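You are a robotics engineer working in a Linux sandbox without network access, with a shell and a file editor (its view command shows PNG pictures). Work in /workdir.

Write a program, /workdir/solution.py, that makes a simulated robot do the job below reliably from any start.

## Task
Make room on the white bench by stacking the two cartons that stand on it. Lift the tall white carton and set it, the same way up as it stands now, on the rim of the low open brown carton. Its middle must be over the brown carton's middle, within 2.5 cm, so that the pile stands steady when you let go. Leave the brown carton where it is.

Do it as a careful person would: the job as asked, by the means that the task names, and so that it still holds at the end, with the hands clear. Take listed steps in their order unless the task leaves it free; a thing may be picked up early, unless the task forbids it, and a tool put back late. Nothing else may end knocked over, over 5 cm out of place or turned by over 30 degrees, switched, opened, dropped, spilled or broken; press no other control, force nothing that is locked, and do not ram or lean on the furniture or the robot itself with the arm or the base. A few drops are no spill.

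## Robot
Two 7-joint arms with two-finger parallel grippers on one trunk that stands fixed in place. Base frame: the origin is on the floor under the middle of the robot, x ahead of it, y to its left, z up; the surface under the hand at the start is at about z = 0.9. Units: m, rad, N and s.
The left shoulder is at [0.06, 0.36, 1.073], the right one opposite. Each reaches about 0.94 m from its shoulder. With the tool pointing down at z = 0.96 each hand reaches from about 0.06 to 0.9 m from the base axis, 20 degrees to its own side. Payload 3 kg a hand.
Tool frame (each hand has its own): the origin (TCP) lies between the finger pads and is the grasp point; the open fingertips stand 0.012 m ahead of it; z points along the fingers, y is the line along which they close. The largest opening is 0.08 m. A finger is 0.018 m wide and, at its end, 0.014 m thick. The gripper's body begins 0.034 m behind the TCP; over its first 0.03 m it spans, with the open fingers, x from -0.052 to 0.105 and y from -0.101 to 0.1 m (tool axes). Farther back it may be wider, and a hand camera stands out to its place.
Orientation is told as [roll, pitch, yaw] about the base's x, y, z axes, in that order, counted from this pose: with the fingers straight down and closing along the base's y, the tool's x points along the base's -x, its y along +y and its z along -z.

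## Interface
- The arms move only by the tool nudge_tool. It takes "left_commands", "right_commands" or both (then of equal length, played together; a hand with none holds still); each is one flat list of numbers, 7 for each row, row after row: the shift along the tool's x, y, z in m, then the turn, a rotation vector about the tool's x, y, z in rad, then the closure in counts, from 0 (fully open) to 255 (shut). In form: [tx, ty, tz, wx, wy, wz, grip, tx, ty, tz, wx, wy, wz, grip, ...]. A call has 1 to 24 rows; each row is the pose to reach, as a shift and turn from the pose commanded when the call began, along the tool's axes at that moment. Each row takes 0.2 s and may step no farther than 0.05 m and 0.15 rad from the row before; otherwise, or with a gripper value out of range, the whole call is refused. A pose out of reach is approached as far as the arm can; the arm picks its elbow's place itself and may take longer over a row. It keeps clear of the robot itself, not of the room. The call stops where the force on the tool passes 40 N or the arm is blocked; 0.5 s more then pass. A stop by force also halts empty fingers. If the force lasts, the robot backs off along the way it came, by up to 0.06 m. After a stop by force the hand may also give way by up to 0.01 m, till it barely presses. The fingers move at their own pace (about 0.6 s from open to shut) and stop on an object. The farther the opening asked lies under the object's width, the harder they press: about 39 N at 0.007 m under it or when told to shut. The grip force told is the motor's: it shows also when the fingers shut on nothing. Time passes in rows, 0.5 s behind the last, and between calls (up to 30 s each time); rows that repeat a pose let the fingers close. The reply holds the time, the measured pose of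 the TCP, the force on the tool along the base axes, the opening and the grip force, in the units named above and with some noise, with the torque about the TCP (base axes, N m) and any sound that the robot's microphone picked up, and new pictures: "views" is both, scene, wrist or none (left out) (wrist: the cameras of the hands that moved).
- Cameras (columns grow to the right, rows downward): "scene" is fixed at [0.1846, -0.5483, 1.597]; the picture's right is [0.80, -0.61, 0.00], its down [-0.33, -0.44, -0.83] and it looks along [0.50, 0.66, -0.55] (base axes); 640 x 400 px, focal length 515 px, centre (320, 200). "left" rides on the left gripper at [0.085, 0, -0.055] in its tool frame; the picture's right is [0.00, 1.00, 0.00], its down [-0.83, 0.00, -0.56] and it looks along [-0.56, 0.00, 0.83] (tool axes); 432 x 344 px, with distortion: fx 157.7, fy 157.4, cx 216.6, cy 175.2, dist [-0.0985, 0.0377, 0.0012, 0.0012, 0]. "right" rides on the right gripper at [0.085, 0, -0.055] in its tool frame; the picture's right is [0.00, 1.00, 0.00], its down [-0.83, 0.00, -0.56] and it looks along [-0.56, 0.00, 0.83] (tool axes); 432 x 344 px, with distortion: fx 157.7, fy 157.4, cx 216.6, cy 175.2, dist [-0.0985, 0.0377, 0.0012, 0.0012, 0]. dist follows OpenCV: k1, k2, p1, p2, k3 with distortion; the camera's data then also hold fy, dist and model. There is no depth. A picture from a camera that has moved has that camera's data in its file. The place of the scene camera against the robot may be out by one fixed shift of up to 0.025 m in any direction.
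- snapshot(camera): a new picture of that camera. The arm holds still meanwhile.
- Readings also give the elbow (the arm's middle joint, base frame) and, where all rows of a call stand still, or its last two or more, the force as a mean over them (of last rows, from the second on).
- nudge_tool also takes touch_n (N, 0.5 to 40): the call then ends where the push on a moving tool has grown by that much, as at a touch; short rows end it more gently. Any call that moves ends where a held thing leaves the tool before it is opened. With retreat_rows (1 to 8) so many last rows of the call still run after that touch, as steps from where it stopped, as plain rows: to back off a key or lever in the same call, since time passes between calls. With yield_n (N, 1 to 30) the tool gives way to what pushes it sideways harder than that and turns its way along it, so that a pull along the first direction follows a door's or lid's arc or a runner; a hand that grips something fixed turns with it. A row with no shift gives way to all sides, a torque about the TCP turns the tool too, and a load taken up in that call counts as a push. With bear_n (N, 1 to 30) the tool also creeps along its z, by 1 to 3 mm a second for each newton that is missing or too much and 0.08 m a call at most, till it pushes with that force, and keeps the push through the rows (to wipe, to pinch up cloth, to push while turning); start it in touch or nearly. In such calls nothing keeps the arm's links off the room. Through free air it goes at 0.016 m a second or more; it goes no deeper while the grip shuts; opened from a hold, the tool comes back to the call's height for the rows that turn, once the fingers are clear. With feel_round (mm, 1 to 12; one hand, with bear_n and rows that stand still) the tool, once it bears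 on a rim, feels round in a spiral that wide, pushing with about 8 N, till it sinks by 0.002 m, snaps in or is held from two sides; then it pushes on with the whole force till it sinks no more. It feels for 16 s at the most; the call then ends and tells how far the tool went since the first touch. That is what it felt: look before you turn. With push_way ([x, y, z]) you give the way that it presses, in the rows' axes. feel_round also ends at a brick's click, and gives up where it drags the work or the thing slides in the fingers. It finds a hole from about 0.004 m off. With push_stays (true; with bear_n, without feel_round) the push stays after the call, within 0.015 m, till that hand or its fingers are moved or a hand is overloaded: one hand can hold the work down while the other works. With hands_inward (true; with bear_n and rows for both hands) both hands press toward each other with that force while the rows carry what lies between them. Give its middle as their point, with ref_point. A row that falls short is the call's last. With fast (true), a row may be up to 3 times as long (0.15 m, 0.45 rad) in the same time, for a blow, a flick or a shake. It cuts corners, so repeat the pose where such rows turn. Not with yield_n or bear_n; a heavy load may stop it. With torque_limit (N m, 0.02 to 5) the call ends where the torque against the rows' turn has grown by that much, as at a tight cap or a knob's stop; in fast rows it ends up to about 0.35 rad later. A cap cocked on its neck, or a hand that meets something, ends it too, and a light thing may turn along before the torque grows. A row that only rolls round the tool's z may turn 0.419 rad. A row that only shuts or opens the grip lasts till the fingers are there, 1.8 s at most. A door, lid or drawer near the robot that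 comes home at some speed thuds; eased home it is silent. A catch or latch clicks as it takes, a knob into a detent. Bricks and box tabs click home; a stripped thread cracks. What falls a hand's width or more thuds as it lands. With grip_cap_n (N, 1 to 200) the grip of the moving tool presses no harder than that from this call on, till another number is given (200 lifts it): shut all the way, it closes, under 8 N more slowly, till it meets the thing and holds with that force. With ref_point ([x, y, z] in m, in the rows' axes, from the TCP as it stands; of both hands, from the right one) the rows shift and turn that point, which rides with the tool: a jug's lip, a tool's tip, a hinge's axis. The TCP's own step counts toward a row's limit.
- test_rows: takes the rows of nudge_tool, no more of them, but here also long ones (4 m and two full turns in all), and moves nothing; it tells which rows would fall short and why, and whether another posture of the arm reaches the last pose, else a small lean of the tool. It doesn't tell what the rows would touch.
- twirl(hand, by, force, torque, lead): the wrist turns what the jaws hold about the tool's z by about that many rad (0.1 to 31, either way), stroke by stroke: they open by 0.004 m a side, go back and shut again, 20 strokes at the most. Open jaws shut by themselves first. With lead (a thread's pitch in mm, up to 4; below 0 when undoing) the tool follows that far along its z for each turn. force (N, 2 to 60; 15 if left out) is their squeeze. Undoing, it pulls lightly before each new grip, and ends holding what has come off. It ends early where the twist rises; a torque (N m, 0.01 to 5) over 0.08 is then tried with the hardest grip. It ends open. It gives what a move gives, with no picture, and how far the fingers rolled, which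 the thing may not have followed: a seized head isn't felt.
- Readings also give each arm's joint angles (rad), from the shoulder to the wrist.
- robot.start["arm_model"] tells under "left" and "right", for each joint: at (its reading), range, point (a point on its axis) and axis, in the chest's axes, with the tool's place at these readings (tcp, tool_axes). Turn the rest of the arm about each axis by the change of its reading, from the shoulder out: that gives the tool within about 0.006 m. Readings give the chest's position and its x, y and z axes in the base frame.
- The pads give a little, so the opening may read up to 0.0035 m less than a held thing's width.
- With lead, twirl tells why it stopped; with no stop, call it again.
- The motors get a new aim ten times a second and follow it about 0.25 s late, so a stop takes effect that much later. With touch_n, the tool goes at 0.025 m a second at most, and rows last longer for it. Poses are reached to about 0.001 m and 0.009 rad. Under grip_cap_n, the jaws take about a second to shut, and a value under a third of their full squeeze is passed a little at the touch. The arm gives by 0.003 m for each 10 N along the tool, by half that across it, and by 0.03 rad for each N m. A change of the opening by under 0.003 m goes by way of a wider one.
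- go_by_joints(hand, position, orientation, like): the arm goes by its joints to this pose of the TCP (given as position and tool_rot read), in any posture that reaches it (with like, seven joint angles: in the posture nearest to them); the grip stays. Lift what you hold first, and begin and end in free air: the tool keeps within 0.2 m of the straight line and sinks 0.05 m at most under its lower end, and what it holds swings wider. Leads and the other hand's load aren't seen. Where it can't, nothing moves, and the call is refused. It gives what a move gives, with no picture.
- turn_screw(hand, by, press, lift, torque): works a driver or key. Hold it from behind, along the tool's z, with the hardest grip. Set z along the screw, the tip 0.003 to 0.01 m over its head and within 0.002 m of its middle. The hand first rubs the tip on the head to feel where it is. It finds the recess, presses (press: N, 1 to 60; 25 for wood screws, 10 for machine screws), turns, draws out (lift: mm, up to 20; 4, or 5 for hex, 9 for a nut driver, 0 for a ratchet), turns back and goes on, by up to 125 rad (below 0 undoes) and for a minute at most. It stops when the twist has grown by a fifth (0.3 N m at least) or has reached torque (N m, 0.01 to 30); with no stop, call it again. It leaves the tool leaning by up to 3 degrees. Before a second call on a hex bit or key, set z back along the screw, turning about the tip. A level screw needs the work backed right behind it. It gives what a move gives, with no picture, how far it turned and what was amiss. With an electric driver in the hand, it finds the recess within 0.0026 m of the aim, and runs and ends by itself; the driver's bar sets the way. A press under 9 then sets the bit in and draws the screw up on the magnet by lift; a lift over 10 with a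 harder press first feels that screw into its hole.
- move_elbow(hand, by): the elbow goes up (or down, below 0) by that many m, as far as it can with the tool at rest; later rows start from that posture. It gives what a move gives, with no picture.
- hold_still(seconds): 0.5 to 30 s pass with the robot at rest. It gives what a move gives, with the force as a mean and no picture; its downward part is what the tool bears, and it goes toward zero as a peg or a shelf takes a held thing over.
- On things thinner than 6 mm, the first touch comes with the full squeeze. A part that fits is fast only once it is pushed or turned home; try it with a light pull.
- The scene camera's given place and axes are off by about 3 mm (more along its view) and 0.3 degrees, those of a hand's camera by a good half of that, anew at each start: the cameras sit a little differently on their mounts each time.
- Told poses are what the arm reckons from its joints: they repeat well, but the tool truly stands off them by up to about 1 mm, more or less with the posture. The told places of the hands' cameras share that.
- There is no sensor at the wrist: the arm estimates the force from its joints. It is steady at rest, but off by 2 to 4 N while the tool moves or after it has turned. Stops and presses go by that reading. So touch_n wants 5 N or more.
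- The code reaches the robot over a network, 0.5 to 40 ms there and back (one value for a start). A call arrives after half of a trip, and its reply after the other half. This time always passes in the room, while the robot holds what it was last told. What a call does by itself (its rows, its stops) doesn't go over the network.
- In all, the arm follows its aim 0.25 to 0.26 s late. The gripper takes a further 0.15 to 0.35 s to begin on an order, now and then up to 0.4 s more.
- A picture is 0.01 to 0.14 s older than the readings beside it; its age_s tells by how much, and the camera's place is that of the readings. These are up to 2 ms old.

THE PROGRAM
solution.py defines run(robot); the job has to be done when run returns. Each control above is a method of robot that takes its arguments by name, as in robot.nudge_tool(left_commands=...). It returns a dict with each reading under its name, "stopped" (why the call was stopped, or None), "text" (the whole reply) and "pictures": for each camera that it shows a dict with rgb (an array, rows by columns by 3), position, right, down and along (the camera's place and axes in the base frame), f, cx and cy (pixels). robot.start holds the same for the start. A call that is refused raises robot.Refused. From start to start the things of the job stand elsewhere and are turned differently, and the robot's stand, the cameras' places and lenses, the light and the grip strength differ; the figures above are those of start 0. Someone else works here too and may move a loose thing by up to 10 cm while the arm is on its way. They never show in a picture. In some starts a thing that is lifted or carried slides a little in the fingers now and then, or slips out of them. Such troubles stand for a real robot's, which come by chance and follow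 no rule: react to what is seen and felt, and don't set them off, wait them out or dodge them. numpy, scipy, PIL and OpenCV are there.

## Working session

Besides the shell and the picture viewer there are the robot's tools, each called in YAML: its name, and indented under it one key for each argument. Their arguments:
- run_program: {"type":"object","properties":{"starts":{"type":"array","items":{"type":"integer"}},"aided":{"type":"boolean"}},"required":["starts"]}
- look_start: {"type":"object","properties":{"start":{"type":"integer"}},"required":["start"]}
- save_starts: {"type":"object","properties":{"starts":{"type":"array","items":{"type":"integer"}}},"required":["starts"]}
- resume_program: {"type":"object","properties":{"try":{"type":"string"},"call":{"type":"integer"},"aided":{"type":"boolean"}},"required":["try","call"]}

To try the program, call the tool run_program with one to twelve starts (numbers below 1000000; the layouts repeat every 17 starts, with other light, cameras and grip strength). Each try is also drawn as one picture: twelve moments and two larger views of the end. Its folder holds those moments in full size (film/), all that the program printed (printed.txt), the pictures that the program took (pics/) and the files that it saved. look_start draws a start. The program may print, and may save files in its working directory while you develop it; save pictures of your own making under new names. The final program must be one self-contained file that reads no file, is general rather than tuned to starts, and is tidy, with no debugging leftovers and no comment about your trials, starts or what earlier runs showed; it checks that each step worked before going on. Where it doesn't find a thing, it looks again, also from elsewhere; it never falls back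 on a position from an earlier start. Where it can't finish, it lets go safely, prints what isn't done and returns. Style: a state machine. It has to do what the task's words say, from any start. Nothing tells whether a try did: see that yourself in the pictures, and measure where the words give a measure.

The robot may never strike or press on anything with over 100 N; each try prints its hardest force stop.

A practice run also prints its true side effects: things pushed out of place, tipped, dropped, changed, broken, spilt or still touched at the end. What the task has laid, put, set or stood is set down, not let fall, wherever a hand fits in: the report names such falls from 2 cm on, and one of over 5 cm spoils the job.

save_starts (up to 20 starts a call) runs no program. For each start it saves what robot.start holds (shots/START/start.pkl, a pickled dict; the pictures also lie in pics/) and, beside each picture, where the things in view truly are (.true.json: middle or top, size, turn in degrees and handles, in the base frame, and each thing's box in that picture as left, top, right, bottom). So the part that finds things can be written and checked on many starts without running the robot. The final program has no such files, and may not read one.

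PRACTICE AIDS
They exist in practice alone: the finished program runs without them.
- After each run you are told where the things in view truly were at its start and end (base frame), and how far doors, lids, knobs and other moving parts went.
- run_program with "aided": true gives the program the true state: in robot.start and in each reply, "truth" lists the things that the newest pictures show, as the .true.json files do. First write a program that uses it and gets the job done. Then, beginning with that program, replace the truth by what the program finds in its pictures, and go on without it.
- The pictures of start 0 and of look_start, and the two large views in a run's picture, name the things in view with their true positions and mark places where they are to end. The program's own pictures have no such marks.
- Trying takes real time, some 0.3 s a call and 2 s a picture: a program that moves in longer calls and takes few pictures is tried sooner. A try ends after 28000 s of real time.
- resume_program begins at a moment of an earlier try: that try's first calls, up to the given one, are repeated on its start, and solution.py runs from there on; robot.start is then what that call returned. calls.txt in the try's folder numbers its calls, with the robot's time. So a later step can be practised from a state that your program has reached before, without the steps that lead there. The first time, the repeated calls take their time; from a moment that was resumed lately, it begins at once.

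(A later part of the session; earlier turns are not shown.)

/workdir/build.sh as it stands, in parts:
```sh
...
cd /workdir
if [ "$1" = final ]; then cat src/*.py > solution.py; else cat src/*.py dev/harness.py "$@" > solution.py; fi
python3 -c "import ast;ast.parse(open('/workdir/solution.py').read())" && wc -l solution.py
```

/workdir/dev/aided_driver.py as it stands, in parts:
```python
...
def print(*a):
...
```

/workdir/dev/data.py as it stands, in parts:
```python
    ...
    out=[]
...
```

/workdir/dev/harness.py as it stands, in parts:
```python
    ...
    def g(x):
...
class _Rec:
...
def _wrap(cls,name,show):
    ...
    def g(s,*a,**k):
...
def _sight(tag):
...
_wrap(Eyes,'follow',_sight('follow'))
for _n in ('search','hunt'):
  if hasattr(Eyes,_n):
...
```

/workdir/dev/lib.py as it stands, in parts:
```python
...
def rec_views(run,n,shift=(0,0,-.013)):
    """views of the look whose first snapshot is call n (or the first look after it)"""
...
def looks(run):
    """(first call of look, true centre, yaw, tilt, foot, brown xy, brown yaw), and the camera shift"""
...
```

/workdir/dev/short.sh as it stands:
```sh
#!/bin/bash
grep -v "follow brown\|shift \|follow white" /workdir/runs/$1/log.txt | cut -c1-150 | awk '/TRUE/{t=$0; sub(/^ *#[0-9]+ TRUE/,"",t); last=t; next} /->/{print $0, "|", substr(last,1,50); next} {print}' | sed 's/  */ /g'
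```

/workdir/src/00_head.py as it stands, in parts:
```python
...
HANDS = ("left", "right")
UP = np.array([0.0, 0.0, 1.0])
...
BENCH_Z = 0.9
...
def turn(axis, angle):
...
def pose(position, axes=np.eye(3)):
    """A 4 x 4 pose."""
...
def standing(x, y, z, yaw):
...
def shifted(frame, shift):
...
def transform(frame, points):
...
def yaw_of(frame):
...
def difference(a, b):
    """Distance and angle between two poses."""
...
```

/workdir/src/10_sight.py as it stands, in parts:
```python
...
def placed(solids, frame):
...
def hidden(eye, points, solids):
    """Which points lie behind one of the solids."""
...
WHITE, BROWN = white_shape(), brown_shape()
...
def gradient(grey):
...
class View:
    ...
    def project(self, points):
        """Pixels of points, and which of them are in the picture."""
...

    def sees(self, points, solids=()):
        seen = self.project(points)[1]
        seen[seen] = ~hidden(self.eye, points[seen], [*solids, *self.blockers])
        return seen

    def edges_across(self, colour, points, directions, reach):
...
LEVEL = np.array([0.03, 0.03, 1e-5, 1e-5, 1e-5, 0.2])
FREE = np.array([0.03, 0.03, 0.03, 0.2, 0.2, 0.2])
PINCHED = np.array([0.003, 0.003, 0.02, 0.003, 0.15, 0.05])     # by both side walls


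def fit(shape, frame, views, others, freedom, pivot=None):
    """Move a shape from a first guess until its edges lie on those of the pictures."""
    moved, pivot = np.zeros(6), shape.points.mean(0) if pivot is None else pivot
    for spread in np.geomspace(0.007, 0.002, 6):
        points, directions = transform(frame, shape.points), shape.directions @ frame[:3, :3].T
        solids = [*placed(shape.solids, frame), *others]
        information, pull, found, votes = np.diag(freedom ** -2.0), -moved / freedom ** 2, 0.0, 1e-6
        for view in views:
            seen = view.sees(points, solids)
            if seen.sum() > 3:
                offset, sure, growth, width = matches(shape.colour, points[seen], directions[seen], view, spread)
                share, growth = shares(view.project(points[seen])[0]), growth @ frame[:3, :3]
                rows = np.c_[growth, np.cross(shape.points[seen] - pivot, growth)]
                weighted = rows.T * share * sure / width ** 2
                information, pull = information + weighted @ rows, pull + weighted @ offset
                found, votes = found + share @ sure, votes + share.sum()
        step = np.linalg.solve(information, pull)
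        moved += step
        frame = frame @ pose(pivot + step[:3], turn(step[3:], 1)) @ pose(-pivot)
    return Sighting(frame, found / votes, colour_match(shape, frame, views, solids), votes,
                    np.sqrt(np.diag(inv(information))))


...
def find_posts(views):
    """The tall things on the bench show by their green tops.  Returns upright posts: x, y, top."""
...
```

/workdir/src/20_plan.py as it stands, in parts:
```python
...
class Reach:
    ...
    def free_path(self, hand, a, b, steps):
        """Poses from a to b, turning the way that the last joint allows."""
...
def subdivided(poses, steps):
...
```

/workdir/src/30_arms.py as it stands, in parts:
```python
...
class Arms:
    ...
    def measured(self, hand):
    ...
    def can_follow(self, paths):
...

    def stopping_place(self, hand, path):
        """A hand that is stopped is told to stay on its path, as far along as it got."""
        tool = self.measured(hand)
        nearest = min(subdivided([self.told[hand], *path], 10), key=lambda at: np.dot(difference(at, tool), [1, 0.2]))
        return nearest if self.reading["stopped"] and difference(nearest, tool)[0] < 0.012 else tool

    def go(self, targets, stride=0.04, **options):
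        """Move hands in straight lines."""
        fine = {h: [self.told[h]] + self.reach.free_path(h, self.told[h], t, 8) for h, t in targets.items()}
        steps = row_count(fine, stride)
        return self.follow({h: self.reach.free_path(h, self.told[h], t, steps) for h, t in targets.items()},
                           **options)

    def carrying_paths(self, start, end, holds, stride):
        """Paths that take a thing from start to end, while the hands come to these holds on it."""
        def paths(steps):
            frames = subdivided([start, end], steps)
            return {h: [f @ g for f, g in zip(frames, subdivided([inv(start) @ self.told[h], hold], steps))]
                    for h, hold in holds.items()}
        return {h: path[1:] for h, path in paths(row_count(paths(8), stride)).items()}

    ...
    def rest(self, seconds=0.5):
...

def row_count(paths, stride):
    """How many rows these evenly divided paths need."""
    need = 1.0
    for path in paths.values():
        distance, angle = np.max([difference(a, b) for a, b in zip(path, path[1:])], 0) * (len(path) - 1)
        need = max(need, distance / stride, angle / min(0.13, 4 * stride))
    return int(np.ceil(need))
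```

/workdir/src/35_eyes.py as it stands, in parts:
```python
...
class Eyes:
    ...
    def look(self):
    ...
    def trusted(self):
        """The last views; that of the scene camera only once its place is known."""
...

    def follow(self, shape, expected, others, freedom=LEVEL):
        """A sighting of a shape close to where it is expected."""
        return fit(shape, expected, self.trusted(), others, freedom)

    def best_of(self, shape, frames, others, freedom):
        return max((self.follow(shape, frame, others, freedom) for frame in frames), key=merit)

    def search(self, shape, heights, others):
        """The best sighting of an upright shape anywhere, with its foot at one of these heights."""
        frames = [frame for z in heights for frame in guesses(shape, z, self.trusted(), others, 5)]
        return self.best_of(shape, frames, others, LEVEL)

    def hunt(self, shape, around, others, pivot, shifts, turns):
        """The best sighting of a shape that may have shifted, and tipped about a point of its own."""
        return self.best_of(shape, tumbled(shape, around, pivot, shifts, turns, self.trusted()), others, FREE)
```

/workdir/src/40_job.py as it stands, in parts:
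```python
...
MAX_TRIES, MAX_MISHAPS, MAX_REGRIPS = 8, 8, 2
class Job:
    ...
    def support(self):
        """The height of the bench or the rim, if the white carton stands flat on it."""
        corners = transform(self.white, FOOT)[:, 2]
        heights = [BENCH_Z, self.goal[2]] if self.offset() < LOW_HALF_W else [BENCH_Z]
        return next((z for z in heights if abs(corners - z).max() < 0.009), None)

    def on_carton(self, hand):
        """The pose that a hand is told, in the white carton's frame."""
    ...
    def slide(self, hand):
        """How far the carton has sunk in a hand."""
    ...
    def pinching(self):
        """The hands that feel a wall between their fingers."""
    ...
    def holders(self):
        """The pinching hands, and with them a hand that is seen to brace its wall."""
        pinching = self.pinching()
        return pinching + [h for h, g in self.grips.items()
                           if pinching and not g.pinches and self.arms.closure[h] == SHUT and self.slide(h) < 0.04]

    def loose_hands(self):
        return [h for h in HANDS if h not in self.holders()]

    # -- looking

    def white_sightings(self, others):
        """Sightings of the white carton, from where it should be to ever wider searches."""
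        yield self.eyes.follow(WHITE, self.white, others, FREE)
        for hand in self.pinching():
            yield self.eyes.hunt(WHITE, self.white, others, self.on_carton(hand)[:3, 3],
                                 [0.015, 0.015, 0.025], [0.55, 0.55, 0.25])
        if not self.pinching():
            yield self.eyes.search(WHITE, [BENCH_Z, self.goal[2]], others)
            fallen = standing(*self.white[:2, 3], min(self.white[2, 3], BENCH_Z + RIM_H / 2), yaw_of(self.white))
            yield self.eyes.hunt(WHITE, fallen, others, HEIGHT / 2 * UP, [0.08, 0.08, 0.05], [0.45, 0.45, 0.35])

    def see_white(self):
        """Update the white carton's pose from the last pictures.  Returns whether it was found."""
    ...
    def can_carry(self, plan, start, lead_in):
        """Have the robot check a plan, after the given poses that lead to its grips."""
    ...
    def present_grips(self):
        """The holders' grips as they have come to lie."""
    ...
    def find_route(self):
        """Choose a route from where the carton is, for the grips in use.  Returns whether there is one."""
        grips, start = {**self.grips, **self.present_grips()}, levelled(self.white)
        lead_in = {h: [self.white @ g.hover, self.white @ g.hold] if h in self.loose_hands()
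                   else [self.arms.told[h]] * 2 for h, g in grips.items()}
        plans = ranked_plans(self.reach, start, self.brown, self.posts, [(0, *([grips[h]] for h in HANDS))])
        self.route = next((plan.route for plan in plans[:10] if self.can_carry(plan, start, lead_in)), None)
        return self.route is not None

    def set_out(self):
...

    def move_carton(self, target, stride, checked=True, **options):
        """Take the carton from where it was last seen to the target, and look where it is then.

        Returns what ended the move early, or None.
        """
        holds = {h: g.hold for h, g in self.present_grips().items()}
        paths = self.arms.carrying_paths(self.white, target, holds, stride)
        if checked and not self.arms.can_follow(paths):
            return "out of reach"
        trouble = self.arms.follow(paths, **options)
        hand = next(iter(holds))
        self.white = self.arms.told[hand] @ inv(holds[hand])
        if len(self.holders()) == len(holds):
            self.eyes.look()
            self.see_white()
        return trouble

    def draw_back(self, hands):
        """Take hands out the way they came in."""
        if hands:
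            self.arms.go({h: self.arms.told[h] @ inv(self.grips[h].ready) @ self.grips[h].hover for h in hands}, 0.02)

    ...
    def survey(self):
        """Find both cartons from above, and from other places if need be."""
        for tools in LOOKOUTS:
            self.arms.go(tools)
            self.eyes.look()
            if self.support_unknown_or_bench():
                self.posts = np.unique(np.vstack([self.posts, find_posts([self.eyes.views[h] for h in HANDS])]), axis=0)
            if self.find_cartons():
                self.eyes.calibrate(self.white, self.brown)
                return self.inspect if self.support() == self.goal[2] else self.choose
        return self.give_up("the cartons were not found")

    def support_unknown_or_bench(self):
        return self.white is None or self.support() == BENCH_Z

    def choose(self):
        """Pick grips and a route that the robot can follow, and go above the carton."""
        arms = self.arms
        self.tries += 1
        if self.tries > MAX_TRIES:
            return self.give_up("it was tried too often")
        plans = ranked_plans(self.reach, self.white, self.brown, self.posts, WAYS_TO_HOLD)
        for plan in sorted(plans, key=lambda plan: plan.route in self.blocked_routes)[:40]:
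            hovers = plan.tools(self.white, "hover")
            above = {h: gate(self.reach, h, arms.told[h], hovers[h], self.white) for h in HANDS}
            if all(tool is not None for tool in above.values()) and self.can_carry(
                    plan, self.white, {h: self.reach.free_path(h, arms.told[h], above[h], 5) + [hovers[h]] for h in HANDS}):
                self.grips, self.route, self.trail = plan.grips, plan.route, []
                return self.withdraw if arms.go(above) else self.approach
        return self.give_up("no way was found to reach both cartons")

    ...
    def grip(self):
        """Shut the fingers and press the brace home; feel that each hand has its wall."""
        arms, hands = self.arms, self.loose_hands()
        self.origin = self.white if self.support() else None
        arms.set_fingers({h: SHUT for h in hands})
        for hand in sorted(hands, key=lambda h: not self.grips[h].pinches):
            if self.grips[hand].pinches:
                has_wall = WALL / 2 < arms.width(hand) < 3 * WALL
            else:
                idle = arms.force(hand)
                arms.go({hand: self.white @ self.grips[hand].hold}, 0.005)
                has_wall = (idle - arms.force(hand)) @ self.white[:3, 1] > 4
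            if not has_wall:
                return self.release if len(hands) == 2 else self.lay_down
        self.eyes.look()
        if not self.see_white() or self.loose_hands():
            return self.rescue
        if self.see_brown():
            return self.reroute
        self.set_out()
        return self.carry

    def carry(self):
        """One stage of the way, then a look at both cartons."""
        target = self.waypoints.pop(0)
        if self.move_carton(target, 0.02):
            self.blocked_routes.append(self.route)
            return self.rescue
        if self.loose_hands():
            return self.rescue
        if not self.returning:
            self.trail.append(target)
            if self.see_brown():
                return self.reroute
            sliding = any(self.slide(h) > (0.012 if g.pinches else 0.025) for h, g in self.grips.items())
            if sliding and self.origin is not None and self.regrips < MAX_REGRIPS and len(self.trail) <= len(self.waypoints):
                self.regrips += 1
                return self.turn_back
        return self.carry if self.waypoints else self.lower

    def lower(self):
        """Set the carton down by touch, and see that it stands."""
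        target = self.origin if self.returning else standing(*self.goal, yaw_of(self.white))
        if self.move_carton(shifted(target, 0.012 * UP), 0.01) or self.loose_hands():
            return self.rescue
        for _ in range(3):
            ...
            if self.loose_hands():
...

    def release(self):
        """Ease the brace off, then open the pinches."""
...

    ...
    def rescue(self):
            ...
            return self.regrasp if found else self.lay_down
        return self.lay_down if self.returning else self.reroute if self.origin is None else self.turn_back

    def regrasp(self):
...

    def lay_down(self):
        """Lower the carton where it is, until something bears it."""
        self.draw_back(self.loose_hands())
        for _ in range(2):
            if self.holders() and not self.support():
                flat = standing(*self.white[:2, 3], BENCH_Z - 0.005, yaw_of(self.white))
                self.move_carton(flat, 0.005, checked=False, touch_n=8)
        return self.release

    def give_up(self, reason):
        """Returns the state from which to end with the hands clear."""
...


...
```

```bash
cd /workdir; python3 - <<'E'
def sub(path, old, new, count=1):
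    s=open(path).read()
    assert old in s, (path, old)
    open(path,'w').write(s.replace(old,new,count))
def between(path,a,b,new):
    s=open(path).read(); i=s.index(a); j=s.index(b,i)
    open(path,'w').write(s[:i]+new+s[j:])
p='src/10_sight.py'
sub(p,'''    def sees(self, points, solids=()):
        seen = self.project(points)[1]
        seen[seen] = ~hidden(self.eye, points[seen], [*solids, *self.blockers])
        return seen
''','''    def sees(self, points, solids, sidesteps=(0,)):
        """Which points are in plain view, even if the camera steps aside by these amounts."""
        seen = self.project(points)[1]
        for step in sidesteps:
            seen[seen] = ~hidden(self.eye + step * self.axes[0], points[seen], [*solids, *self.blockers])
        return seen
''')
sub(p,'''            seen = view.sees(points, solids)
            if seen.sum() > 3:
                offset, sure''','''            seen = view.sees(points, solids, (-0.003, 0.003))
            if seen.sum() > 3:
                offset, sure''')
sub(p,'''PINCHED = np.array([0.003, 0.003, 0.02, 0.003, 0.15, 0.05])     # by both side walls
''','''PINCHED = np.array([0.003, 0.003, 0.02, 0.003, 0.15, 0.05])     # by both side walls
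STILL = np.array([0.0005, 0.0005, 0.0005, 0.002, 0.002, 0.002])
''')
p='src/35_eyes.py'
between(p,'    def follow(self','    def search(','''    def follow(self, shape, expected, others, freedom=LEVEL):
        """A sighting of a shape close to where it is expected."""
        return fit(shape, expected, self.trusted(), others, freedom)

    def best_of(self, shape, frames, others, freedom, pivot=None):
        return max((fit(shape, frame, self.trusted(), others, freedom, pivot) for frame in frames), key=merit)

    def in_hands(self, expected, others, places, freedom):
        """The white carton, held at two places of its own: as expected, unless it has clearly slid."""
        frames = [expected]
        for a, b in (places, places[::-1]):
            axis = np.cross(UP, b - a) / norm(b - a) ** 2
            frames += [expected @ pose(a, turn(axis, sunk)) @ pose(-a) for sunk in (0.012, 0.026)]
        still = fit(WHITE, expected, self.trusted(), others, STILL)
        slid = self.best_of(WHITE, frames, others, freedom, np.mean(places, 0))
        return slid if slid.merit > 1.15 * still.merit else still

''')
p='src/30_arms.py'
between(p,'    def stopping_place','    def carrying_paths','''    def stopping_place(self, hand, path):
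        """Where a hand is told to stay when a move ends early: after a touch, that is on its path."""
        tool = self.measured(hand)
        if "row's line" not in (self.reading["stopped"] or ""):
            return tool
        return min(subdivided([self.told[hand], *path], 10), key=lambda at: np.dot(difference(at, tool), [1, 0.2]))

    def go(self, targets, stride=0.04, **options):
        """Move empty hands in straight lines.  The news that they have lost a thing doesn't stop them."""
        def paths(steps):
            return {h: self.reach.free_path(h, self.told[h], tool, steps) for h, tool in targets.items()}
        for _ in range(3):
            trouble = self.follow(paths(row_count(paths(8), stride, 8)), **options)
            if "left the tool" not in (trouble or ""):
                break
        return trouble

''')
sub(p,'paths(row_count(paths(8), stride)).items()','paths(row_count(paths(8), stride, 8)).items()')
between(p,'def row_count','    return int(np.ceil','''def row_count(paths, stride, parts):
    """How many rows these paths need, which are divided into that many even parts."""
    need = 1.0
    for path in paths.values():
        distance, angle = np.max([difference(a, b) for a, b in zip(path, path[1:])], 0) * parts
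        need = max(need, distance / stride, angle / min(0.13, 4 * stride))
''')

p='src/40_job.py'
sub(p,'''        yield self.eyes.follow(WHITE, self.white, others, FREE)
        for hand in self.pinching():
            yield self.eyes.hunt(WHITE, self.white, others, self.on_carton(hand)[:3, 3],
                                 [0.015, 0.015, 0.025], [0.55, 0.55, 0.25])
        if not self.pinching():
''','''        pinching, places = self.pinching(), {h: self.on_carton(h)[:3, 3] for h in HANDS}
        if self.loose_hands():
            yield self.eyes.follow(WHITE, self.white, others, FREE)
        else:
            yield self.eyes.in_hands(self.white, others, list(places.values()), PINCHED if len(pinching) == 2 else FREE)
        for hand in pinching:
            yield self.eyes.hunt(WHITE, self.white, others, places[hand], [0.015, 0.015, 0.025], [0.55, 0.55, 0.25])
        if not pinching:
''')
sub(p,"abs(corners - z).max() < 0.009","abs(corners - z).max() < 0.011")
between(p,'    def move_carton','    def draw_back','''    def move_carton(self, target, stride, **options):
        """Take the carton from where it was last seen to the target, and look where it is then.

        Returns what ended the move early, or None.
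        """
        arms = self.arms
        paths = arms.carrying_paths(self.white, target, {h: g.hold for h, g in self.present_grips().items()}, stride)
        if not arms.can_follow(paths):
            return "out of reach"
        hand = self.pinching()[0]
        in_hand = inv(self.on_carton(hand))
        trouble = arms.follow(paths, **options)
        self.white = arms.told[hand] @ in_hand if trouble else target
        if not self.loose_hands():
            self.eyes.look()
            self.see_white()
        if self.barely_held():
            arms.rest()
        return trouble

''')
sub(p,'''    # -- looking
''','''    def barely_held(self):
        return any(self.slide(h) > 0.033 for h in HANDS)

    # -- looking
''')
sub(p,'''            if self.support_unknown_or_bench():
                self.posts = np.unique(np.vstack([self.posts, find_posts([self.eyes.views[h] for h in HANDS])]), axis=0)
''','''            self.posts = np.unique(np.vstack([self.posts, find_posts([self.eyes.views[h] for h in HANDS])]), axis=0)
''')
between(p,'    def support_unknown_or_bench','    def choose','')
sub(p,'''            if not has_wall:
                return self.release if len(hands) == 2 else self.lay_down
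''','''            if not has_wall:
                return self.rescue
''')
sub(p,'''            sliding = any(self.slide(h) > (0.012 if g.pinches else 0.025) for h, g in self.grips.items())
            if sliding and self.origin is not None and self.regrips < MAX_REGRIPS and len(self.trail) <= len(self.waypoints):
''','''            near_origin = self.origin is not None and len(self.trail) <= len(self.waypoints)
            if self.barely_held() and near_origin and self.regrips < MAX_REGRIPS:
''')
between(p,'        if self.move_carton(shifted(target, 0.012 * UP)','    def release','''        if self.move_carton(shifted(target, 0.016 * UP), 0.01):
            return self.rescue
        for _ in range(3):
            if self.loose_hands():
                break
            self.move_carton(shifted(target, -0.015 * UP), 0.004, touch_n=6)
            if self.support() and not self.loose_hands():
                return self.release
        return self.rescue

''')
sub(p,'''        return self.lay_down if self.returning else self.reroute if self.origin is None else self.turn_back
''','''        return self.lay_down if self.returning else self.reroute
''')
sub(p,'''        self.route = next((plan.route for plan in plans[:10] if self.can_carry(plan, start, lead_in)), None)
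        return self.route is not None
''','''        self.route = next((plan.route for plan in self.untried_first(plans)[:10] if self.can_carry(plan, start, lead_in)), None)
        return self.route is not None

    def untried_first(self, plans):
        return sorted(plans, key=lambda plan: plan.route in self.blocked_routes)
''')
sub(p,"for plan in sorted(plans, key=lambda plan: plan.route in self.blocked_routes)[:40]:","for plan in self.untried_first(plans)[:40]:")
sub(p,'''        if self.move_carton(target, 0.02):
            self.blocked_routes.append(self.route)
            return self.rescue
        if self.loose_hands():
            return self.rescue
''','''        trouble = self.move_carton(target, 0.02)
        if trouble and not self.loose_hands():
            self.blocked_routes.append(self.route)
        if trouble or self.loose_hands():
            return self.rescue
''')
between(p,'    def lay_down','    def give_up','''    def lay_down(self):
        """Lower the carton where it is, until something bears it."""
        arms, holds = self.arms, {h: self.grips[h].hold for h in self.holders()}
        self.draw_back(self.loose_hands())
        flat = standing(*self.white[:2, 3], BENCH_Z - 0.01, yaw_of(self.white))
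        if holds:
            arms.follow(arms.carrying_paths(self.white, flat, holds, 0.005), touch_n=9)
        return self.release

''')
p='dev/harness.py'
sub(p,"for _n in ('search','hunt'):","_wrap(Eyes,'in_hands',lambda s,r,a,k:_sight('follow')(s,r,(WHITE,),k))\nfor _n in ('search','hunt'):")
E
./build.sh; cat > dev/sum.py <<'E'
import sys,glob,re
for d in sorted(glob.glob(f'/workdir/runs/{sys.argv[1]}_start*'),key=lambda d:int(d.split('start')[-1])):
    try: L=open(d+'/log.txt').read().split('\n')
    except Exception as e: print(d,e); continue
    st=[l.split(' ->')[0] for l in L if ' -> ' in l]
    seq=[]
    for s in st:
        if seq and seq[-1][0]==s: seq[-1][1]+=1
        else: seq.append([s,1])
    txt=' '.join(s[:4]+(str(n) if n>1 else '') for s,n in seq)
    txt=re.sub(r'^surv choo appr grip carr\d+ lowe rele with surv insp$','plain',txt)
    plan=[re.sub(r'.*-> \w+ ','',l).strip() for l in L if l.startswith('choose')]
    sl=[max(map(int,re.findall(r': (-?\d+)',l))) for l in L if l.startswith('carry')]
    W=[l for l in L if 'follow white' in l]; e=[float(re.search(r' e(\d\.\d+)',l)[1]) for l in W]
    B=[l for l in L if 'follow brown' in l]
    print(d.split('_')[-1],txt,'|',plan[:1],'slide',max(sl,default=0),'e>=%.2f'%min(e,default=0),'hunts',sum('hunt' in l for l in L),'short',sum(' test ' in l for l in L),'lastB',re.search(r'e\d.*',B[-1])[0] if B else '',L[-2])
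E
```

```text
1320 solution.py
```

run_program:
  starts: [1,5,11,12,16,17]
  aided: true

```text
start 1: the program ran to its end; ended at 71 s after 106 calls; force stops 0; side effects: none; picture: runs/012_start1/film.png
truly, at the start (base frame, m): narrow parts carton middle [0.478, -0.086, 1.009], turned 95.0 degrees; small carton middle [0.656, 0.181, 0.94], turned -12.0 degrees; foam block middle [0.547, -0.08, 1.006], turned 95.0 degrees; cordless screwdriver middle [0.867, 0.433, 1.055], turned -90.0 degrees; conveyor roller middle [0.733, -0.31, 0.881], turned to 0.0 degrees (shut 0.0, open 360.0); conveyor roller middle [0.491, -0.31, 0.881], turned to 0.0 degrees (shut 0.0, open 360.0); steel dish middle [0.625, 0.425, 0.91], turned -90.0 degrees; conveyor roller middle [0.733, -0.361, 0.881], turned to 0.0 degrees (shut 0.0, open 360.0); conveyor roller middle [0.491, -0.361, 0.881], turned to 0.0 degrees (shut 0.0, open 360.0)
truly, at the end (base frame, m): narrow parts carton middle [0.655, 0.179, 1.089], turned 88.0 degrees; small carton middle [0.656, 0.182, 0.94], turned -12.0 degrees; foam block middle [0.723, 0.178, 1.086], turned 88.0 degrees
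truly, parts that move: conveyor roller turns from 0 (shut) to 360 (open) degrees: 0 at the start, 0 to 0 on the way, 0 at the end; conveyor roller turns from 0 (shut) to 360 (open) degrees: 0 at the start, 0 to 0 on the way, 0 at the end; conveyor roller turns from 0 (shut) to 360 (open) degrees: 0 at the start, 0 to 0 on the way, 0 at the end; conveyor roller turns from 0 (shut) to 360 (open) degrees: 0 at the start, 0 to 0 on the way, 0 at the end; conveyor roller turns from 0 (shut) to 360 (open) degrees: 0 at the start, 0 to 0 on the way, 0 at the end; conveyor roller turns from 0 (shut) to 360 (open) degrees: 0 at the start, 0 to 0 on the way, 0 at the end; conveyor roller turns from 0 (shut) to 360 (open) degrees: 0 at the start, 0 to 0 on the way, 0 at the end; conveyor roller turns from 0 (shut) to 360 (open) degrees: 0 at the start, 0 to 0 on the way, 0 at the end
The white carton stands on the brown one, 2 mm from its middle.

start 5: the program ran to its end; ended at 55 s after 79 calls; force stops 0; side effects: none; picture: runs/012_start5/film.png
truly, at the start (base frame, m): narrow parts carton middle [0.566, -0.144, 1.009], turned 132.0 degrees; small carton middle [0.579, 0.181, 0.94], turned 177.0 degrees; direction switch middle [0.744, 0.382, 1.133], turned to -12.0 degrees (shut -12.0, open 12.0); foam block middle [0.617, -0.098, 1.006], turned 132.0 degrees; cordless screwdriver middle [0.767, 0.383, 1.055], turned -90.0 degrees; steel dish middle [0.521, 0.375, 0.91], turned -90.0 degrees; test button middle [0.595, 0.495, 0.948], slid to -0.0 (shut 0.0, open 0.003); conveyor roller middle [0.633, -0.36, 0.881], turned to 0.0 degrees (shut 0.0, open 360.0); red earthing clip middle [0.771, -0.619, 1.222], turned to 0.0 degrees (shut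 0.0, open 75.0); conveyor roller middle [0.633, -0.411, 0.881], turned to 0.0 degrees (shut 0.0, open 360.0); spray bottle trigger middle [0.973, -0.24, 1.125], turned to -0.0 degrees (shut 0.0, open 20.0); conveyor roller middle [0.391, -0.36, 0.881], turned to 0.0 degrees (shut 0.0, open 360.0); conveyor roller middle [0.633, -0.462, 0.881], turned to 0.0 degrees (shut 0.0, open 360.0); green earthing clip middle [0.791, -0.638, 1.22], turned to 0.0 degrees (shut 0.0, open 75.0); conveyor roller middle [0.391, -0.411, 0.881], turned to 0.0 degrees (shut 0.0, open 360.0)
truly, at the end (base frame, m): narrow parts carton middle [0.577, 0.184, 1.089], turned 132.0 degrees; small carton middle [0.58, 0.182, 0.94], turned 177.0 degrees; foam block middle [0.628, 0.23, 1.086], turned 132.0 degrees; direction switch middle [0.744, 0.382, 1.133], turned to -12.0 degrees (shut -12.0, open 12.0)
truly, parts that move: direction switch turns from -12 (shut) to 12 (open) degrees: -12 at the start, -12 to -12 on the way, -12 at the end; test button slides from 0 (shut) to 3 (open) mm: -0 at the start, -0 to -0 on the way, -0 at the end; conveyor roller turns from 0 (shut) to 360 (open) degrees: 0 at the start, 0 to 0 on the way, 0 at the end; red earthing clip turns from 0 (shut) to 75 (open) degrees: 0 at the start, 0 to 0 on the way, 0 at the end; conveyor roller turns from 0 (shut) to 360 (open) degrees: 0 at the start, 0 to 0 on the way, 0 at the end; spray bottle trigger turns from 0 (shut) to 20 (open) degrees: -0 at the start, -0 to -0 on the way, -0 at the end; conveyor roller turns from 0 (shut) to 360 (open) degrees: 0 at the start, 0 to 0 on the way, 0 at the end; conveyor roller turns from 0 (shut) to 360 (open) degrees: 0 at the start, 0 to 0 on the way, 0 at the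 end
The white carton stands on the brown one, 3 mm from its middle.

start 11: the program ran to its end; ended at 60 s after 83 calls; force stops 0; side effects: none; picture: runs/012_start11/film.png
truly, at the start (base frame, m): narrow parts carton middle [0.548, -0.191, 1.009], turned 162.0 degrees; small carton middle [0.585, 0.135, 0.94], turned 109.0 degrees; foam block middle [0.569, -0.125, 1.006], turned 162.0 degrees; conveyor roller middle [0.491, -0.36, 0.881], turned to 0.0 degrees (shut 0.0, open 360.0); conveyor roller middle [0.491, -0.411, 0.881], turned to 0.0 degrees (shut 0.0, open 360.0); conveyor roller middle [0.491, -0.462, 0.881], turned to 0.0 degrees (shut 0.0, open 360.0); conveyor roller middle [0.733, -0.36, 0.881], turned to 0.0 degrees (shut 0.0, open 360.0); conveyor roller middle [0.733, -0.411, 0.881], turned to 0.0 degrees (shut 0.0, open 360.0); conveyor roller middle [0.491, -0.512, 0.881], turned to 0.0 degrees (shut 0.0, open 360.0); torque arm cord middle [0.803, -0.582, 1.443]; conveyor roller middle [0.733, -0.462, 0.881], turned to 0.0 degrees (shut 0.0, open 360.0); conveyor roller middle [0.491, -0.563, 0.881], turned to 0.0 degrees (shut 0.0, open 360.0); conveyor roller middle [0.733, -0.512, 0.881], turned to 0.0 degrees (shut 0.0, open 360.0)
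truly, at the end (base frame, m): narrow parts carton middle [0.584, 0.133, 1.089], turned 161.0 degrees; small carton middle [0.585, 0.136, 0.94], turned 109.0 degrees; foam block middle [0.607, 0.197, 1.086], turned 161.0 degrees
truly, parts that move: conveyor roller turns from 0 (shut) to 360 (open) degrees: 0 at the start, 0 to 0 on the way, 0 at the end; conveyor roller turns from 0 (shut) to 360 (open) degrees: 0 at the start, 0 to 0 on the way, 0 at the end; conveyor roller turns from 0 (shut) to 360 (open) degrees: 0 at the start, 0 to 0 on the way, 0 at the end; conveyor roller turns from 0 (shut) to 360 (open) degrees: 0 at the start, 0 to 0 on the way, 0 at the end; conveyor roller turns from 0 (shut) to 360 (open) degrees: 0 at the start, 0 to 0 on the way, 0 at the end; conveyor roller turns from 0 (shut) to 360 (open) degrees: 0 at the start, 0 to 0 on the way, 0 at the end; conveyor roller turns from 0 (shut) to 360 (open) degrees: 0 at the start, 0 to 0 on the way, 0 at the end; conveyor roller turns from 0 (shut) to 360 (open) degrees: 0 at the start, 0 to 0 on the way, 0 at the end
The white carton stands on the brown one, 3 mm from its middle.

start 12: the program ran to its end; ended at 107 s after 116 calls; force stops 0; side effects: none; picture: runs/012_start12/film.png
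truly, at the start (base frame, m): narrow parts carton middle [0.459, -0.188, 1.009], turned 135.0 degrees; small carton middle [0.573, 0.166, 0.94], turned 117.0 degrees; direction switch middle [0.794, 0.382, 1.133], turned to -12.0 degrees (shut -12.0, open 12.0); foam block middle [0.508, -0.14, 1.006], turned 135.0 degrees; cordless screwdriver middle [0.817, 0.383, 1.055], turned -90.0 degrees; black screw middle [0.547, 0.362, 0.907], turned 8.0 degrees; black screw middle [0.561, 0.365, 0.907], turned 175.0 degrees; steel dish middle [0.552, 0.375, 0.91], turned -90.0 degrees; black screw middle [0.537, 0.383, 0.907], turned 165.0 degrees; black screw middle [0.556, 0.39, 0.907], turned 177.0 degrees; test button middle [0.645, 0.495, 0.948], slid to -0.0 (shut 0.0, open 0.003)
truly, at the end (base frame, m): narrow parts carton middle [0.459, -0.188, 1.009], turned 135.0 degrees; small carton middle [0.573, 0.166, 0.94], turned 117.0 degrees; foam block middle [0.508, -0.14, 1.006], turned 135.0 degrees
truly, parts that move: direction switch turns from -12 (shut) to 12 (open) degrees: -12 at the start, -12 to -12 on the way, -12 at the end; test button slides from 0 (shut) to 3 (open) mm: -0 at the start, -0 to -0 on the way, -0 at the end; conveyor roller turns from 0 (shut) to 360 (open) degrees: 0 at the start, 0 to 0 on the way, 0 at the end; conveyor roller turns from 0 (shut) to 360 (open) degrees: 0 at the start, 0 to 0 on the way, 0 at the end; conveyor roller turns from 0 (shut) to 360 (open) degrees: 0 at the start, 0 to 0 on the way, 0 at the end; conveyor roller turns from 0 (shut) to 360 (open) degrees: 0 at the start, 0 to 0 on the way, 0 at the end; conveyor roller turns from 0 (shut) to 360 (open) degrees: 0 at the start, 0 to 0 on the way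, 0 at the end; conveyor roller turns from 0 (shut) to 360 (open) degrees: 0 at the start, 0 to 0 on the way, 0 at the end
Not done: the white carton is not known to stand centred on the brown one, as it was tried too often.

start 16: the program ran to its end; ended at 49 s after 79 calls; force stops 0; side effects: none; picture: runs/012_start16/film.png
truly, at the start (base frame, m): narrow parts carton middle [0.558, -0.174, 1.009], turned 67.0 degrees; small carton middle [0.577, 0.116, 0.94], turned -165.0 degrees; foam block middle [0.621, -0.201, 1.006], turned 67.0 degrees; spray bottle trigger middle [0.973, -0.24, 1.125], turned to -0.0 degrees (shut 0.0, open 20.0); direction switch middle [0.744, 0.382, 1.133], turned to -12.0 degrees (shut -12.0, open 12.0); conveyor roller middle [0.633, -0.462, 0.881], turned to 0.0 degrees (shut 0.0, open 360.0); cordless screwdriver middle [0.767, 0.383, 1.055], turned -90.0 degrees; steel dish middle [0.475, 0.375, 0.91], turned -90.0 degrees; conveyor roller middle [0.633, -0.513, 0.881], turned to 0.0 degrees (shut 0.0, open 360.0); spray bottle middle [1.01, -0.24, 1.035], turned 0.0 degrees; test button middle [0.595, 0.495, 0.948], slid to -0.0 (shut 0.0, open 0.003)
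truly, at the end (base frame, m): narrow parts carton middle [0.577, 0.121, 1.089], turned 67.0 degrees; small carton middle [0.578, 0.116, 0.94], turned -165.0 degrees; foam block middle [0.64, 0.095, 1.086], turned 67.0 degrees; direction switch middle [0.744, 0.382, 1.133], turned to -12.0 degrees (shut -12.0, open 12.0)
truly, parts that move: spray bottle trigger turns from 0 (shut) to 20 (open) degrees: -0 at the start, -0 to -0 on the way, -0 at the end; direction switch turns from -12 (shut) to 12 (open) degrees: -12 at the start, -12 to -12 on the way, -12 at the end; conveyor roller turns from 0 (shut) to 360 (open) degrees: 0 at the start, 0 to 0 on the way, 0 at the end; conveyor roller turns from 0 (shut) to 360 (open) degrees: 0 at the start, 0 to 0 on the way, 0 at the end; test button slides from 0 (shut) to 3 (open) mm: -0 at the start, -0 to -0 on the way, -0 at the end; conveyor roller turns from 0 (shut) to 360 (open) degrees: 0 at the start, 0 to 0 on the way, 0 at the end; conveyor roller turns from 0 (shut) to 360 (open) degrees: 0 at the start, 0 to 0 on the way, 0 at the end; conveyor roller turns from 0 (shut) to 360 (open) degrees: 0 at the start, 0 to 0 on the way, 0 at the end
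The white carton stands on the brown one, 3 mm from its middle.

start 17: the program ran to its end; ended at 54 s after 79 calls; force stops 0; side effects: none; picture: runs/012_start17/film.png
truly, at the start (base frame, m): narrow parts carton middle [0.591, -0.078, 1.009], turned 145.0 degrees; small carton middle [0.514, 0.242, 0.94], turned -33.0 degrees; foam block middle [0.63, -0.022, 1.006], turned 145.0 degrees; direction switch middle [0.744, 0.432, 1.133], turned to -12.0 degrees (shut -12.0, open 12.0)
truly, at the end (base frame, m): narrow parts carton middle [0.512, 0.237, 1.089], turned 146.0 degrees; small carton middle [0.516, 0.243, 0.94], turned -33.0 degrees; foam block middle [0.551, 0.294, 1.086], turned 146.0 degrees; torque arm cord middle [0.703, -0.532, 1.443]
truly, parts that move: direction switch turns from -12 (shut) to 12 (open) degrees: -12 at the start, -12 to -12 on the way, -12 at the end; spray bottle trigger turns from 0 (shut) to 20 (open) degrees: -0 at the start, -0 to -0 on the way, -0 at the end; conveyor roller turns from 0 (shut) to 360 (open) degrees: 0 at the start, 0 to 0 on the way, 0 at the end; conveyor roller turns from 0 (shut) to 360 (open) degrees: 0 at the start, 0 to 0 on the way, 0 at the end; conveyor roller turns from 0 (shut) to 360 (open) degrees: 0 at the start, 0 to 0 on the way, 0 at the end; conveyor roller turns from 0 (shut) to 360 (open) degrees: 0 at the start, 0 to 0 on the way, 0 at the end; conveyor roller turns from 0 (shut) to 360 (open) degrees: 0 at the start, 0 to 0 on the way, 0 at the end; conveyor roller turns from 0 (shut) to 360 (open) degrees: 0 at the start, 0 to 0 on the way, 0 at the end
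The white carton stands on the brown one, 1 mm from its middle.
```

```bash
cd /workdir; python3 dev/sum.py 012 | cut -c1-260; sed -n 1,26p runs/012_start12/log.txt | cut -c1-170; dev/short.sh 012_start1 | sed -n 11,32p
```

```text
start1 surv choo appr grip carr2 resc regr appr grip carr7 lowe rele with surv insp | ['way0 L1 R1 turn 0 draw 0.00'] slide 17 e>=0.29 hunts 1 short 0 lastB e0.50 c0.96 n51 m1.7 d1.4 v3 real time 166
start5 plain | ['way0 L1 R1 turn 0 draw 0.00'] slide 3 e>=0.60 hunts 0 short 0 lastB e0.33 c0.97 n40 m0.5 d1.5 v3 real time 129
start11 plain | ['way3 L0 R0 turn 0 draw 0.00'] slide 21 e>=0.63 hunts 0 short 0 lastB e0.35 c1.00 n41 m0.6 d2.5 v3 real time 131
start12 surv choo appr with surv choo appr with surv choo appr with surv choo appr with surv choo appr with surv choo appr with surv choo appr with surv choo appr with surv choo | ['way0 L0 R1 turn 0 draw 0.00'] slide 0 e>=0.59 hunts 0 short 0 lastB e0.50 c1.0
start16 plain | ['way0 L1 R1 turn 0 draw 0.00'] slide 20 e>=0.68 hunts 0 short 0 lastB e0.43 c0.96 n41 m1.1 d1.4 v3 real time 117
start17 plain | ['way0 L0 R1 turn 0 draw 0.00'] slide 8 e>=0.64 hunts 0 short 0 lastB e0.54 c1.00 n37 m1.8 d1.7 v3 real time 124
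   #1 t1.7 nudge [1, -2, -1] 80.1 [1, 0, -1] 80.1 
   #4 TRUE [0.459, -0.188, 1.009] 135.0 tilt 0 foot 0.9 | b [0.573, 0.166] 117.0
     search white (0.456 -0.189 z0.900 y134.5 t-0.0,0.0) e0.70 c0.99 n215 m6.4 d0.4 v2
     search brown (0.573 0.166 z0.900 y116.2 t0.0,0.0) e0.55 c1.00 n103 m3.0 d0.8 v2
     shift [ -4.  -6. -14.] 102
survey -> choose   
   #6 t9.8 nudge [3, 0, 3] 80.1 [1, 0, 0] 80.1 
choose -> approach way0 L0 R1 turn 0 draw 0.00  
   #9 TRUE [0.459, -0.188, 1.009] 135.0 tilt 0 foot 0.9 | b [0.573, 0.166] 117.0
     follow white (0.461 -0.187 z0.897 y134.4 t-0.2,0.1) e0.71 c1.00 n195 m6.5 d0.4 v3
     follow white (0.461 -0.188 z0.900 y134.3 t0.0,-0.0) e0.64 c1.00 n193 m5.5 d0.4 v3
     follow brown (0.584 0.167 z0.900 y115.2 t0.0,0.0) e0.51 c0.98 n49 m1.7 d0.9 v3
approach -> withdraw   
   #10 t11.6 nudge [3, 0, 3] 80.1 [1, 0, 0] 80.1 
   #13 TRUE [0.459, -0.188, 1.009] 135.0 tilt 0 foot 0.9 | b [0.573, 0.166] 117.0
     follow white (0.461 -0.186 z0.896 y134.4 t-0.1,-0.2) e0.67 c0.98 n245 m6.3 d0.4 v3
     follow white (0.461 -0.187 z0.900 y134.3 t0.0,-0.0) e0.61 c0.97 n244 m5.3 d0.3 v3
     follow brown (0.584 0.169 z0.900 y114.4 t0.0,0.0) e0.47 c0.98 n62 m1.7 d0.8 v3
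   #14 t12.8 nudge [3, 0, 4] 80.1 [0, 1, 0] 80.1 
withdraw -> survey   
   #15 t17.1 nudge [0, -1, 0] 80.1 [1, -1, -2] 80.1 
   #18 TRUE [0.459, -0.188, 1.009] 135.0 tilt 0 foot 0.9 | b [0.573, 0.166] 117.0
     follow white (0.456 -0.188 z0.900 y134.5 t-0.4,-0.1) e0.77 c1.00 n369 m9.9 d0.3 v3
     follow white (0.456 -0.188 z0.900 y134.5 t-0.0,-0.0) e0.76 c1.00 n370 m9.7 d0.2 v3
     follow brown (0.573 0.168 z0.900 y116.7 t0.0,0.0) e0.49 c1.00 n138 m2.8 d0.7 v3
     shift [ -4.  -6. -14.] 102
grip -> carry {'left': 0, 'right': 0} | [0.478, -0.086, 1.009] 95.0 tilt 0 foot 0.9 | b [
 #20 t17.5 nudge [-2, -1, -4] 2.9 [0, 0, -4] 2.9 
carry -> carry {'left': 0, 'right': 0} | [0.478, -0.086, 1.029] 95.0 tilt 0 foot 0.919 | b
 #25 t19.7 nudge [1, 0, 0] 0.0 [-1, -1, -7] 8.6 
carry -> rescue {'left': 0, 'right': 0} | [0.478, -0.086, 1.029] 95.0 tilt 0 foot 0.919 | b
 #26 t20.8 hold_ [1, 0, 0] 0.0 [-1, 0, -7] 8.9 
 hunt white (0.494 -0.115 z0.941 y88.2 t-0.6,17.2) e0.74 c0.99 n237 m7.4 d0.4 v3
rescue -> regrasp {'left': 79, 'right': 1} | [0.494, -0.113, 1.045] 88.0 tilt 17 foot 0.9 | b 
 #30 t26.3 nudge [0, 2, 0] 0.0 [-1, 0, -6] 9.1 stopped in row 1 (left hand): the held thing left the tool; the commanded pose is now the measured on
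 #31 t27.2 nudge [1, 0, 0] 0.0 [-1, 0, -6] 9.1 
 #32 t28.9 nudge [0, 0, 1] 79.9 [-1, 0, -7] 9.1 
regrasp -> approach way0 L1 R1 turn 0 draw 0.00 | [0.494, -0.113, 1.045] 88.0 tilt 17 foot 0.9 | b 
 #37 t30.6 nudge [0, 0, 1] 79.9 [-2, 0, -6] 9.1 
 #41 t34.0 nudge [1, 0, 0] 79.9 [-2, 1, -6] 9.1 
approach -> grip | [0.494, -0.114, 1.045] 88.0 tilt 17 foot 0.9 | b 
 #42 t35.9 nudge [1, 2, -1] 2.9 [-2, 0, -6] 9.1 
grip -> carry {'left': 0, 'right': 2} | [0.494, -0.114, 1.045] 88.0 tilt 17 foot 0.9 | b 
 #47 t38.6 nudge [2, 2, -1] 3.6 [-1, 0, -8] 3.8 
carry -> carry {'left': 15, 'right': 3} | [0.493, -0.152, 1.103] 88.0 tilt 3 foot 0.984 | b
 #52 t40.3 nudge [0, 1, -3] 2.9 [-1, 1, -6] 2.9 
carry -> carry {'left': 17, 'right': 2} | [0.495, -0.148, 1.134] 88.0 tilt 2 foot 1.02 | b 
 #57 t42.8 nudge [2, -1, -5] 2.9 [-2, 1, -4] 2.9 
```

```bash
cd /workdir; cat > dev/t18.py <<'E'
from lib import *
def crop(v,items,c,size,out=400):
    k=4; im=draw(v,items,k,col=((0,0,255),(255,0,0))); u=(v.project(np.array([c]))[0][0]*k).astype(int)
    h=int(size*k*v.picture['f']/norm(c-v.eye)); im=cv2.copyMakeBorder(im,2000,2000,2000,2000,0); u=np.clip(u,-1000,3500)+2000
    return cv2.resize(im[u[1]-h:u[1]+h,u[0]-h:u[0]+h],(out,out),interpolation=cv2.INTER_AREA)
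def draw(view,items,k=1,col=((0,0,255),(255,0,0),(0,200,0))):
    im=cv2.resize(np.ascontiguousarray(view.picture['rgb'][:,:,::-1]),None,fx=k,fy=k,interpolation=cv2.INTER_CUBIC)
    solids=[s for sh,f in items for s in placed(sh.solids,f)]
    sh,f=items[0]; P=transform(f,sh.points); P=P[view.sees(P,solids)]
    for u in view.project(P)[0]: cv2.circle(im,tuple(int(round(v)) for v in (u+.5)*k-.5),2,(255,255,0),-1)
    return im
def case(run,i):
    L,sh=looks(run); n,c,yaw,tilt,foot,b,by=L[i]
    V,tools=rec_views(run,n,sh); W=standing(c[0],c[1],c[2]-.109,np.radians(yaw)); B=standing(*b,.9,np.radians(by))@pose([0,-.004,0])
    return V,W,B
if __name__=='__main__':
    ims=[]
    for run,i,cams in (('012_start12',1,('left','right','scene')),('012_start5',-1,('right',)),('012_start11',-1,('right','scene')),('012_start16',-1,('right','scene'))):
        V,W,B=case(run,i)
        ims+=[crop(V[c],[(BROWN,B),(WHITE,W)],B[:3,3]+UP*.04,.16) for c in cams]
    cv2.imwrite('pics/m1.png',np.vstack([np.hstack(ims[:4]),np.hstack(ims[4:])]))
E
python3 dev/t18.py
```

```text
(no output)
```

View /workdir/pics/m1.png

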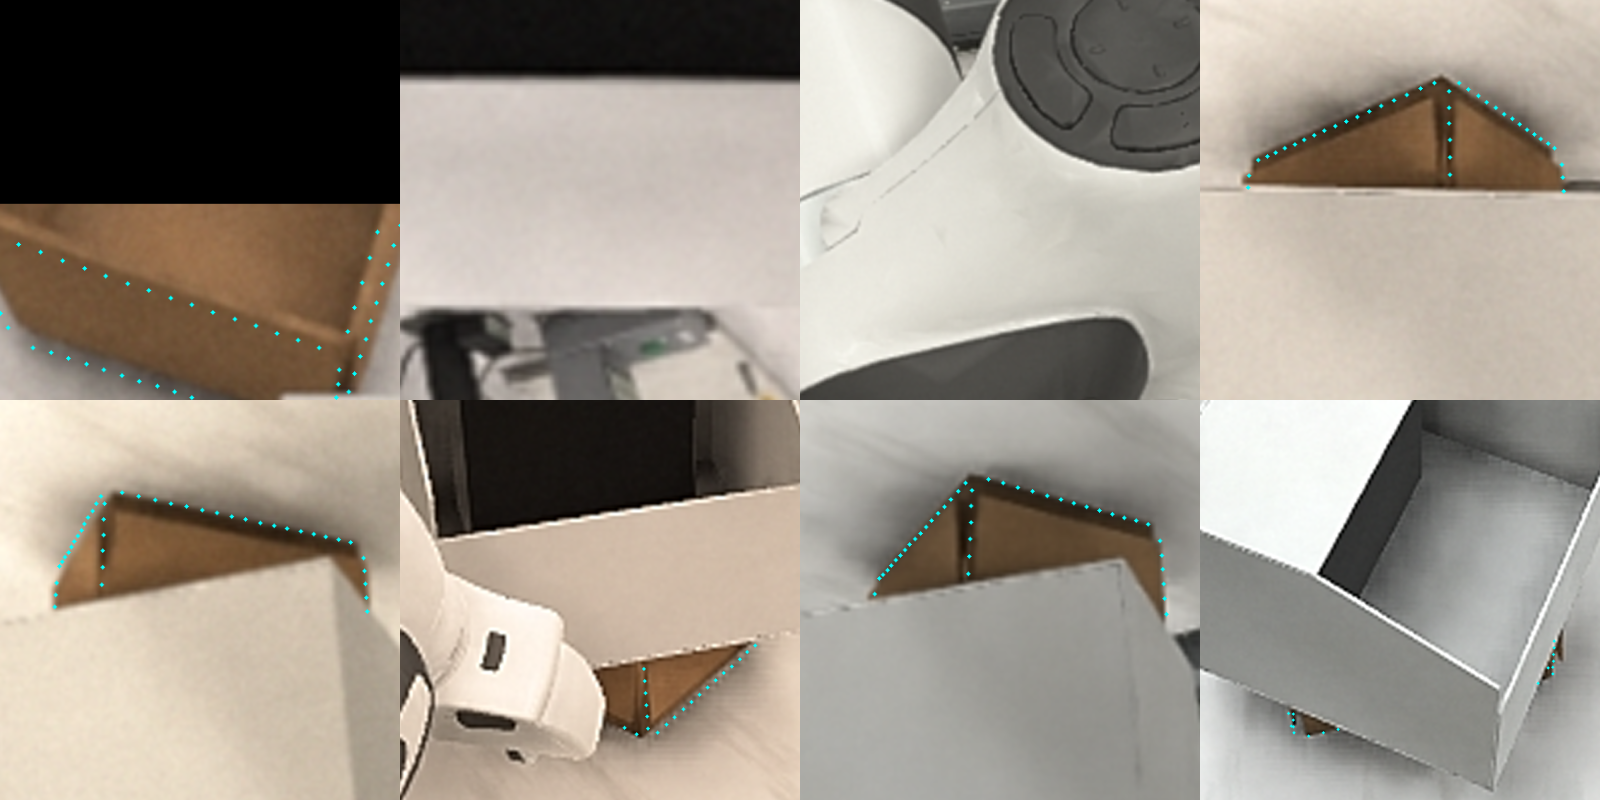

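```bash
cd /workdir; cat > dev/t19.py <<'E'
from t18 import *
import glob,os
runs=[os.path.basename(r) for r in sorted(glob.glob('/workdir/runs/012_*'))]+['011_start5']
cases=[]
for run in runs:
    L,sh=looks(run); idx=list(range(len(L))) if 'start12' not in run else [0,1,2]
    for i in idx:
        if L[i][3]>3: continue
        V,W,B=case(run,i); kind='survey' if i==0 else 'side' if i==len(L)-1 else 'mid'
        cases.append((kind,run,i,list(V.values()) if i else [V[h] for h in HANDS],W,B))
def setch(v,mode):
    rgb=cv2.GaussianBlur(np.asarray(v.picture["rgb"],np.float32),(0,0),0.8)
    light=np.median(rgb[v.grey>=np.percentile(v.grey,70)],0)
    r,g,b=np.moveaxis(np.log((rgb+8)/(light+8)),2,0)
    diff=100*(np.exp(r)-np.exp(b))
    ch={'diff':diff,'log':40*np.clip(r-b,-.2,1.2),'soft':diff/(np.exp(g)+.3)*.8,'sat':60*np.clip(r-b,0,.6),'mix':.5*diff+40*np.clip(r-b,0,.7)}[mode]
    v.channels['brown']=ch; v.gradients['brown']=gradient(ch.astype(np.float32))
for mode in ('diff','log','soft','sat','mix'):
    R={'survey':[],'mid':[],'side':[]}
    for kind,run,i,vs,W,B in cases:
        for v in vs: setch(v,mode)
        s=fit(BROWN,B,vs,placed(WHITE.solids,W),LEVEL); w=max(fit(BROWN,shifted(B,d),vs,placed(WHITE.solids,W),STILL).merit for d in ([.02,0,0],[0,.02,0],[-.02,0,0],[0,-.02,0]))
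        if s.votes>20: R[kind].append((1000*difference(s.frame,B)[0],s.edges,s.merit,w))
    print(mode,' | '.join('%s n%d err %.1f/%.1f e %.2f/%.2f m %.1f/%.1f wrong %.1f'%(k,len(a),np.mean(a,0)[0],np.max(a,0)[0],np.mean(a,0)[1],np.min(a,0)[1],np.mean(a,0)[2],np.min(a,0)[2],np.max(a,0)[3]) for k,a in R.items()))
E
cd dev; python3 t19.py
```

```text
diff survey n7 err 2.5/6.4 e 0.56/0.48 m 2.9/2.2 wrong 0.4 | mid n59 err 3.3/7.1 e 0.53/0.26 m 2.4/0.1 wrong 0.9 | side n6 err 3.2/5.7 e 0.40/0.29 m 0.9/0.3 wrong -0.1
log survey n7 err 3.7/8.5 e 0.52/0.41 m 2.6/1.5 wrong 0.4 | mid n60 err 3.4/7.5 e 0.57/0.30 m 2.6/0.2 wrong 0.9 | side n6 err 3.6/7.0 e 0.53/0.46 m 1.7/1.3 wrong 0.3
soft survey n7 err 3.7/8.0 e 0.55/0.43 m 2.9/1.7 wrong 0.5 | mid n60 err 3.2/8.4 e 0.53/0.30 m 2.3/0.2 wrong 0.8 | side n6 err 3.5/6.0 e 0.52/0.48 m 1.7/1.4 wrong 0.2
sat survey n7 err 3.6/8.4 e 0.55/0.44 m 2.9/1.8 wrong 0.7 | mid n60 err 3.4/7.4 e 0.60/0.31 m 2.9/0.2 wrong 1.0 | side n6 err 3.7/6.7 e 0.53/0.47 m 1.8/1.4 wrong 0.3
mix survey n7 err 3.6/8.0 e 0.56/0.45 m 3.0/1.8 wrong 0.7 | mid n60 err 3.2/8.2 e 0.56/0.30 m 2.5/0.2 wrong 0.9 | side n6 err 3.7/6.6 e 0.54/0.49 m 1.8/1.5 wrong 0.3
```

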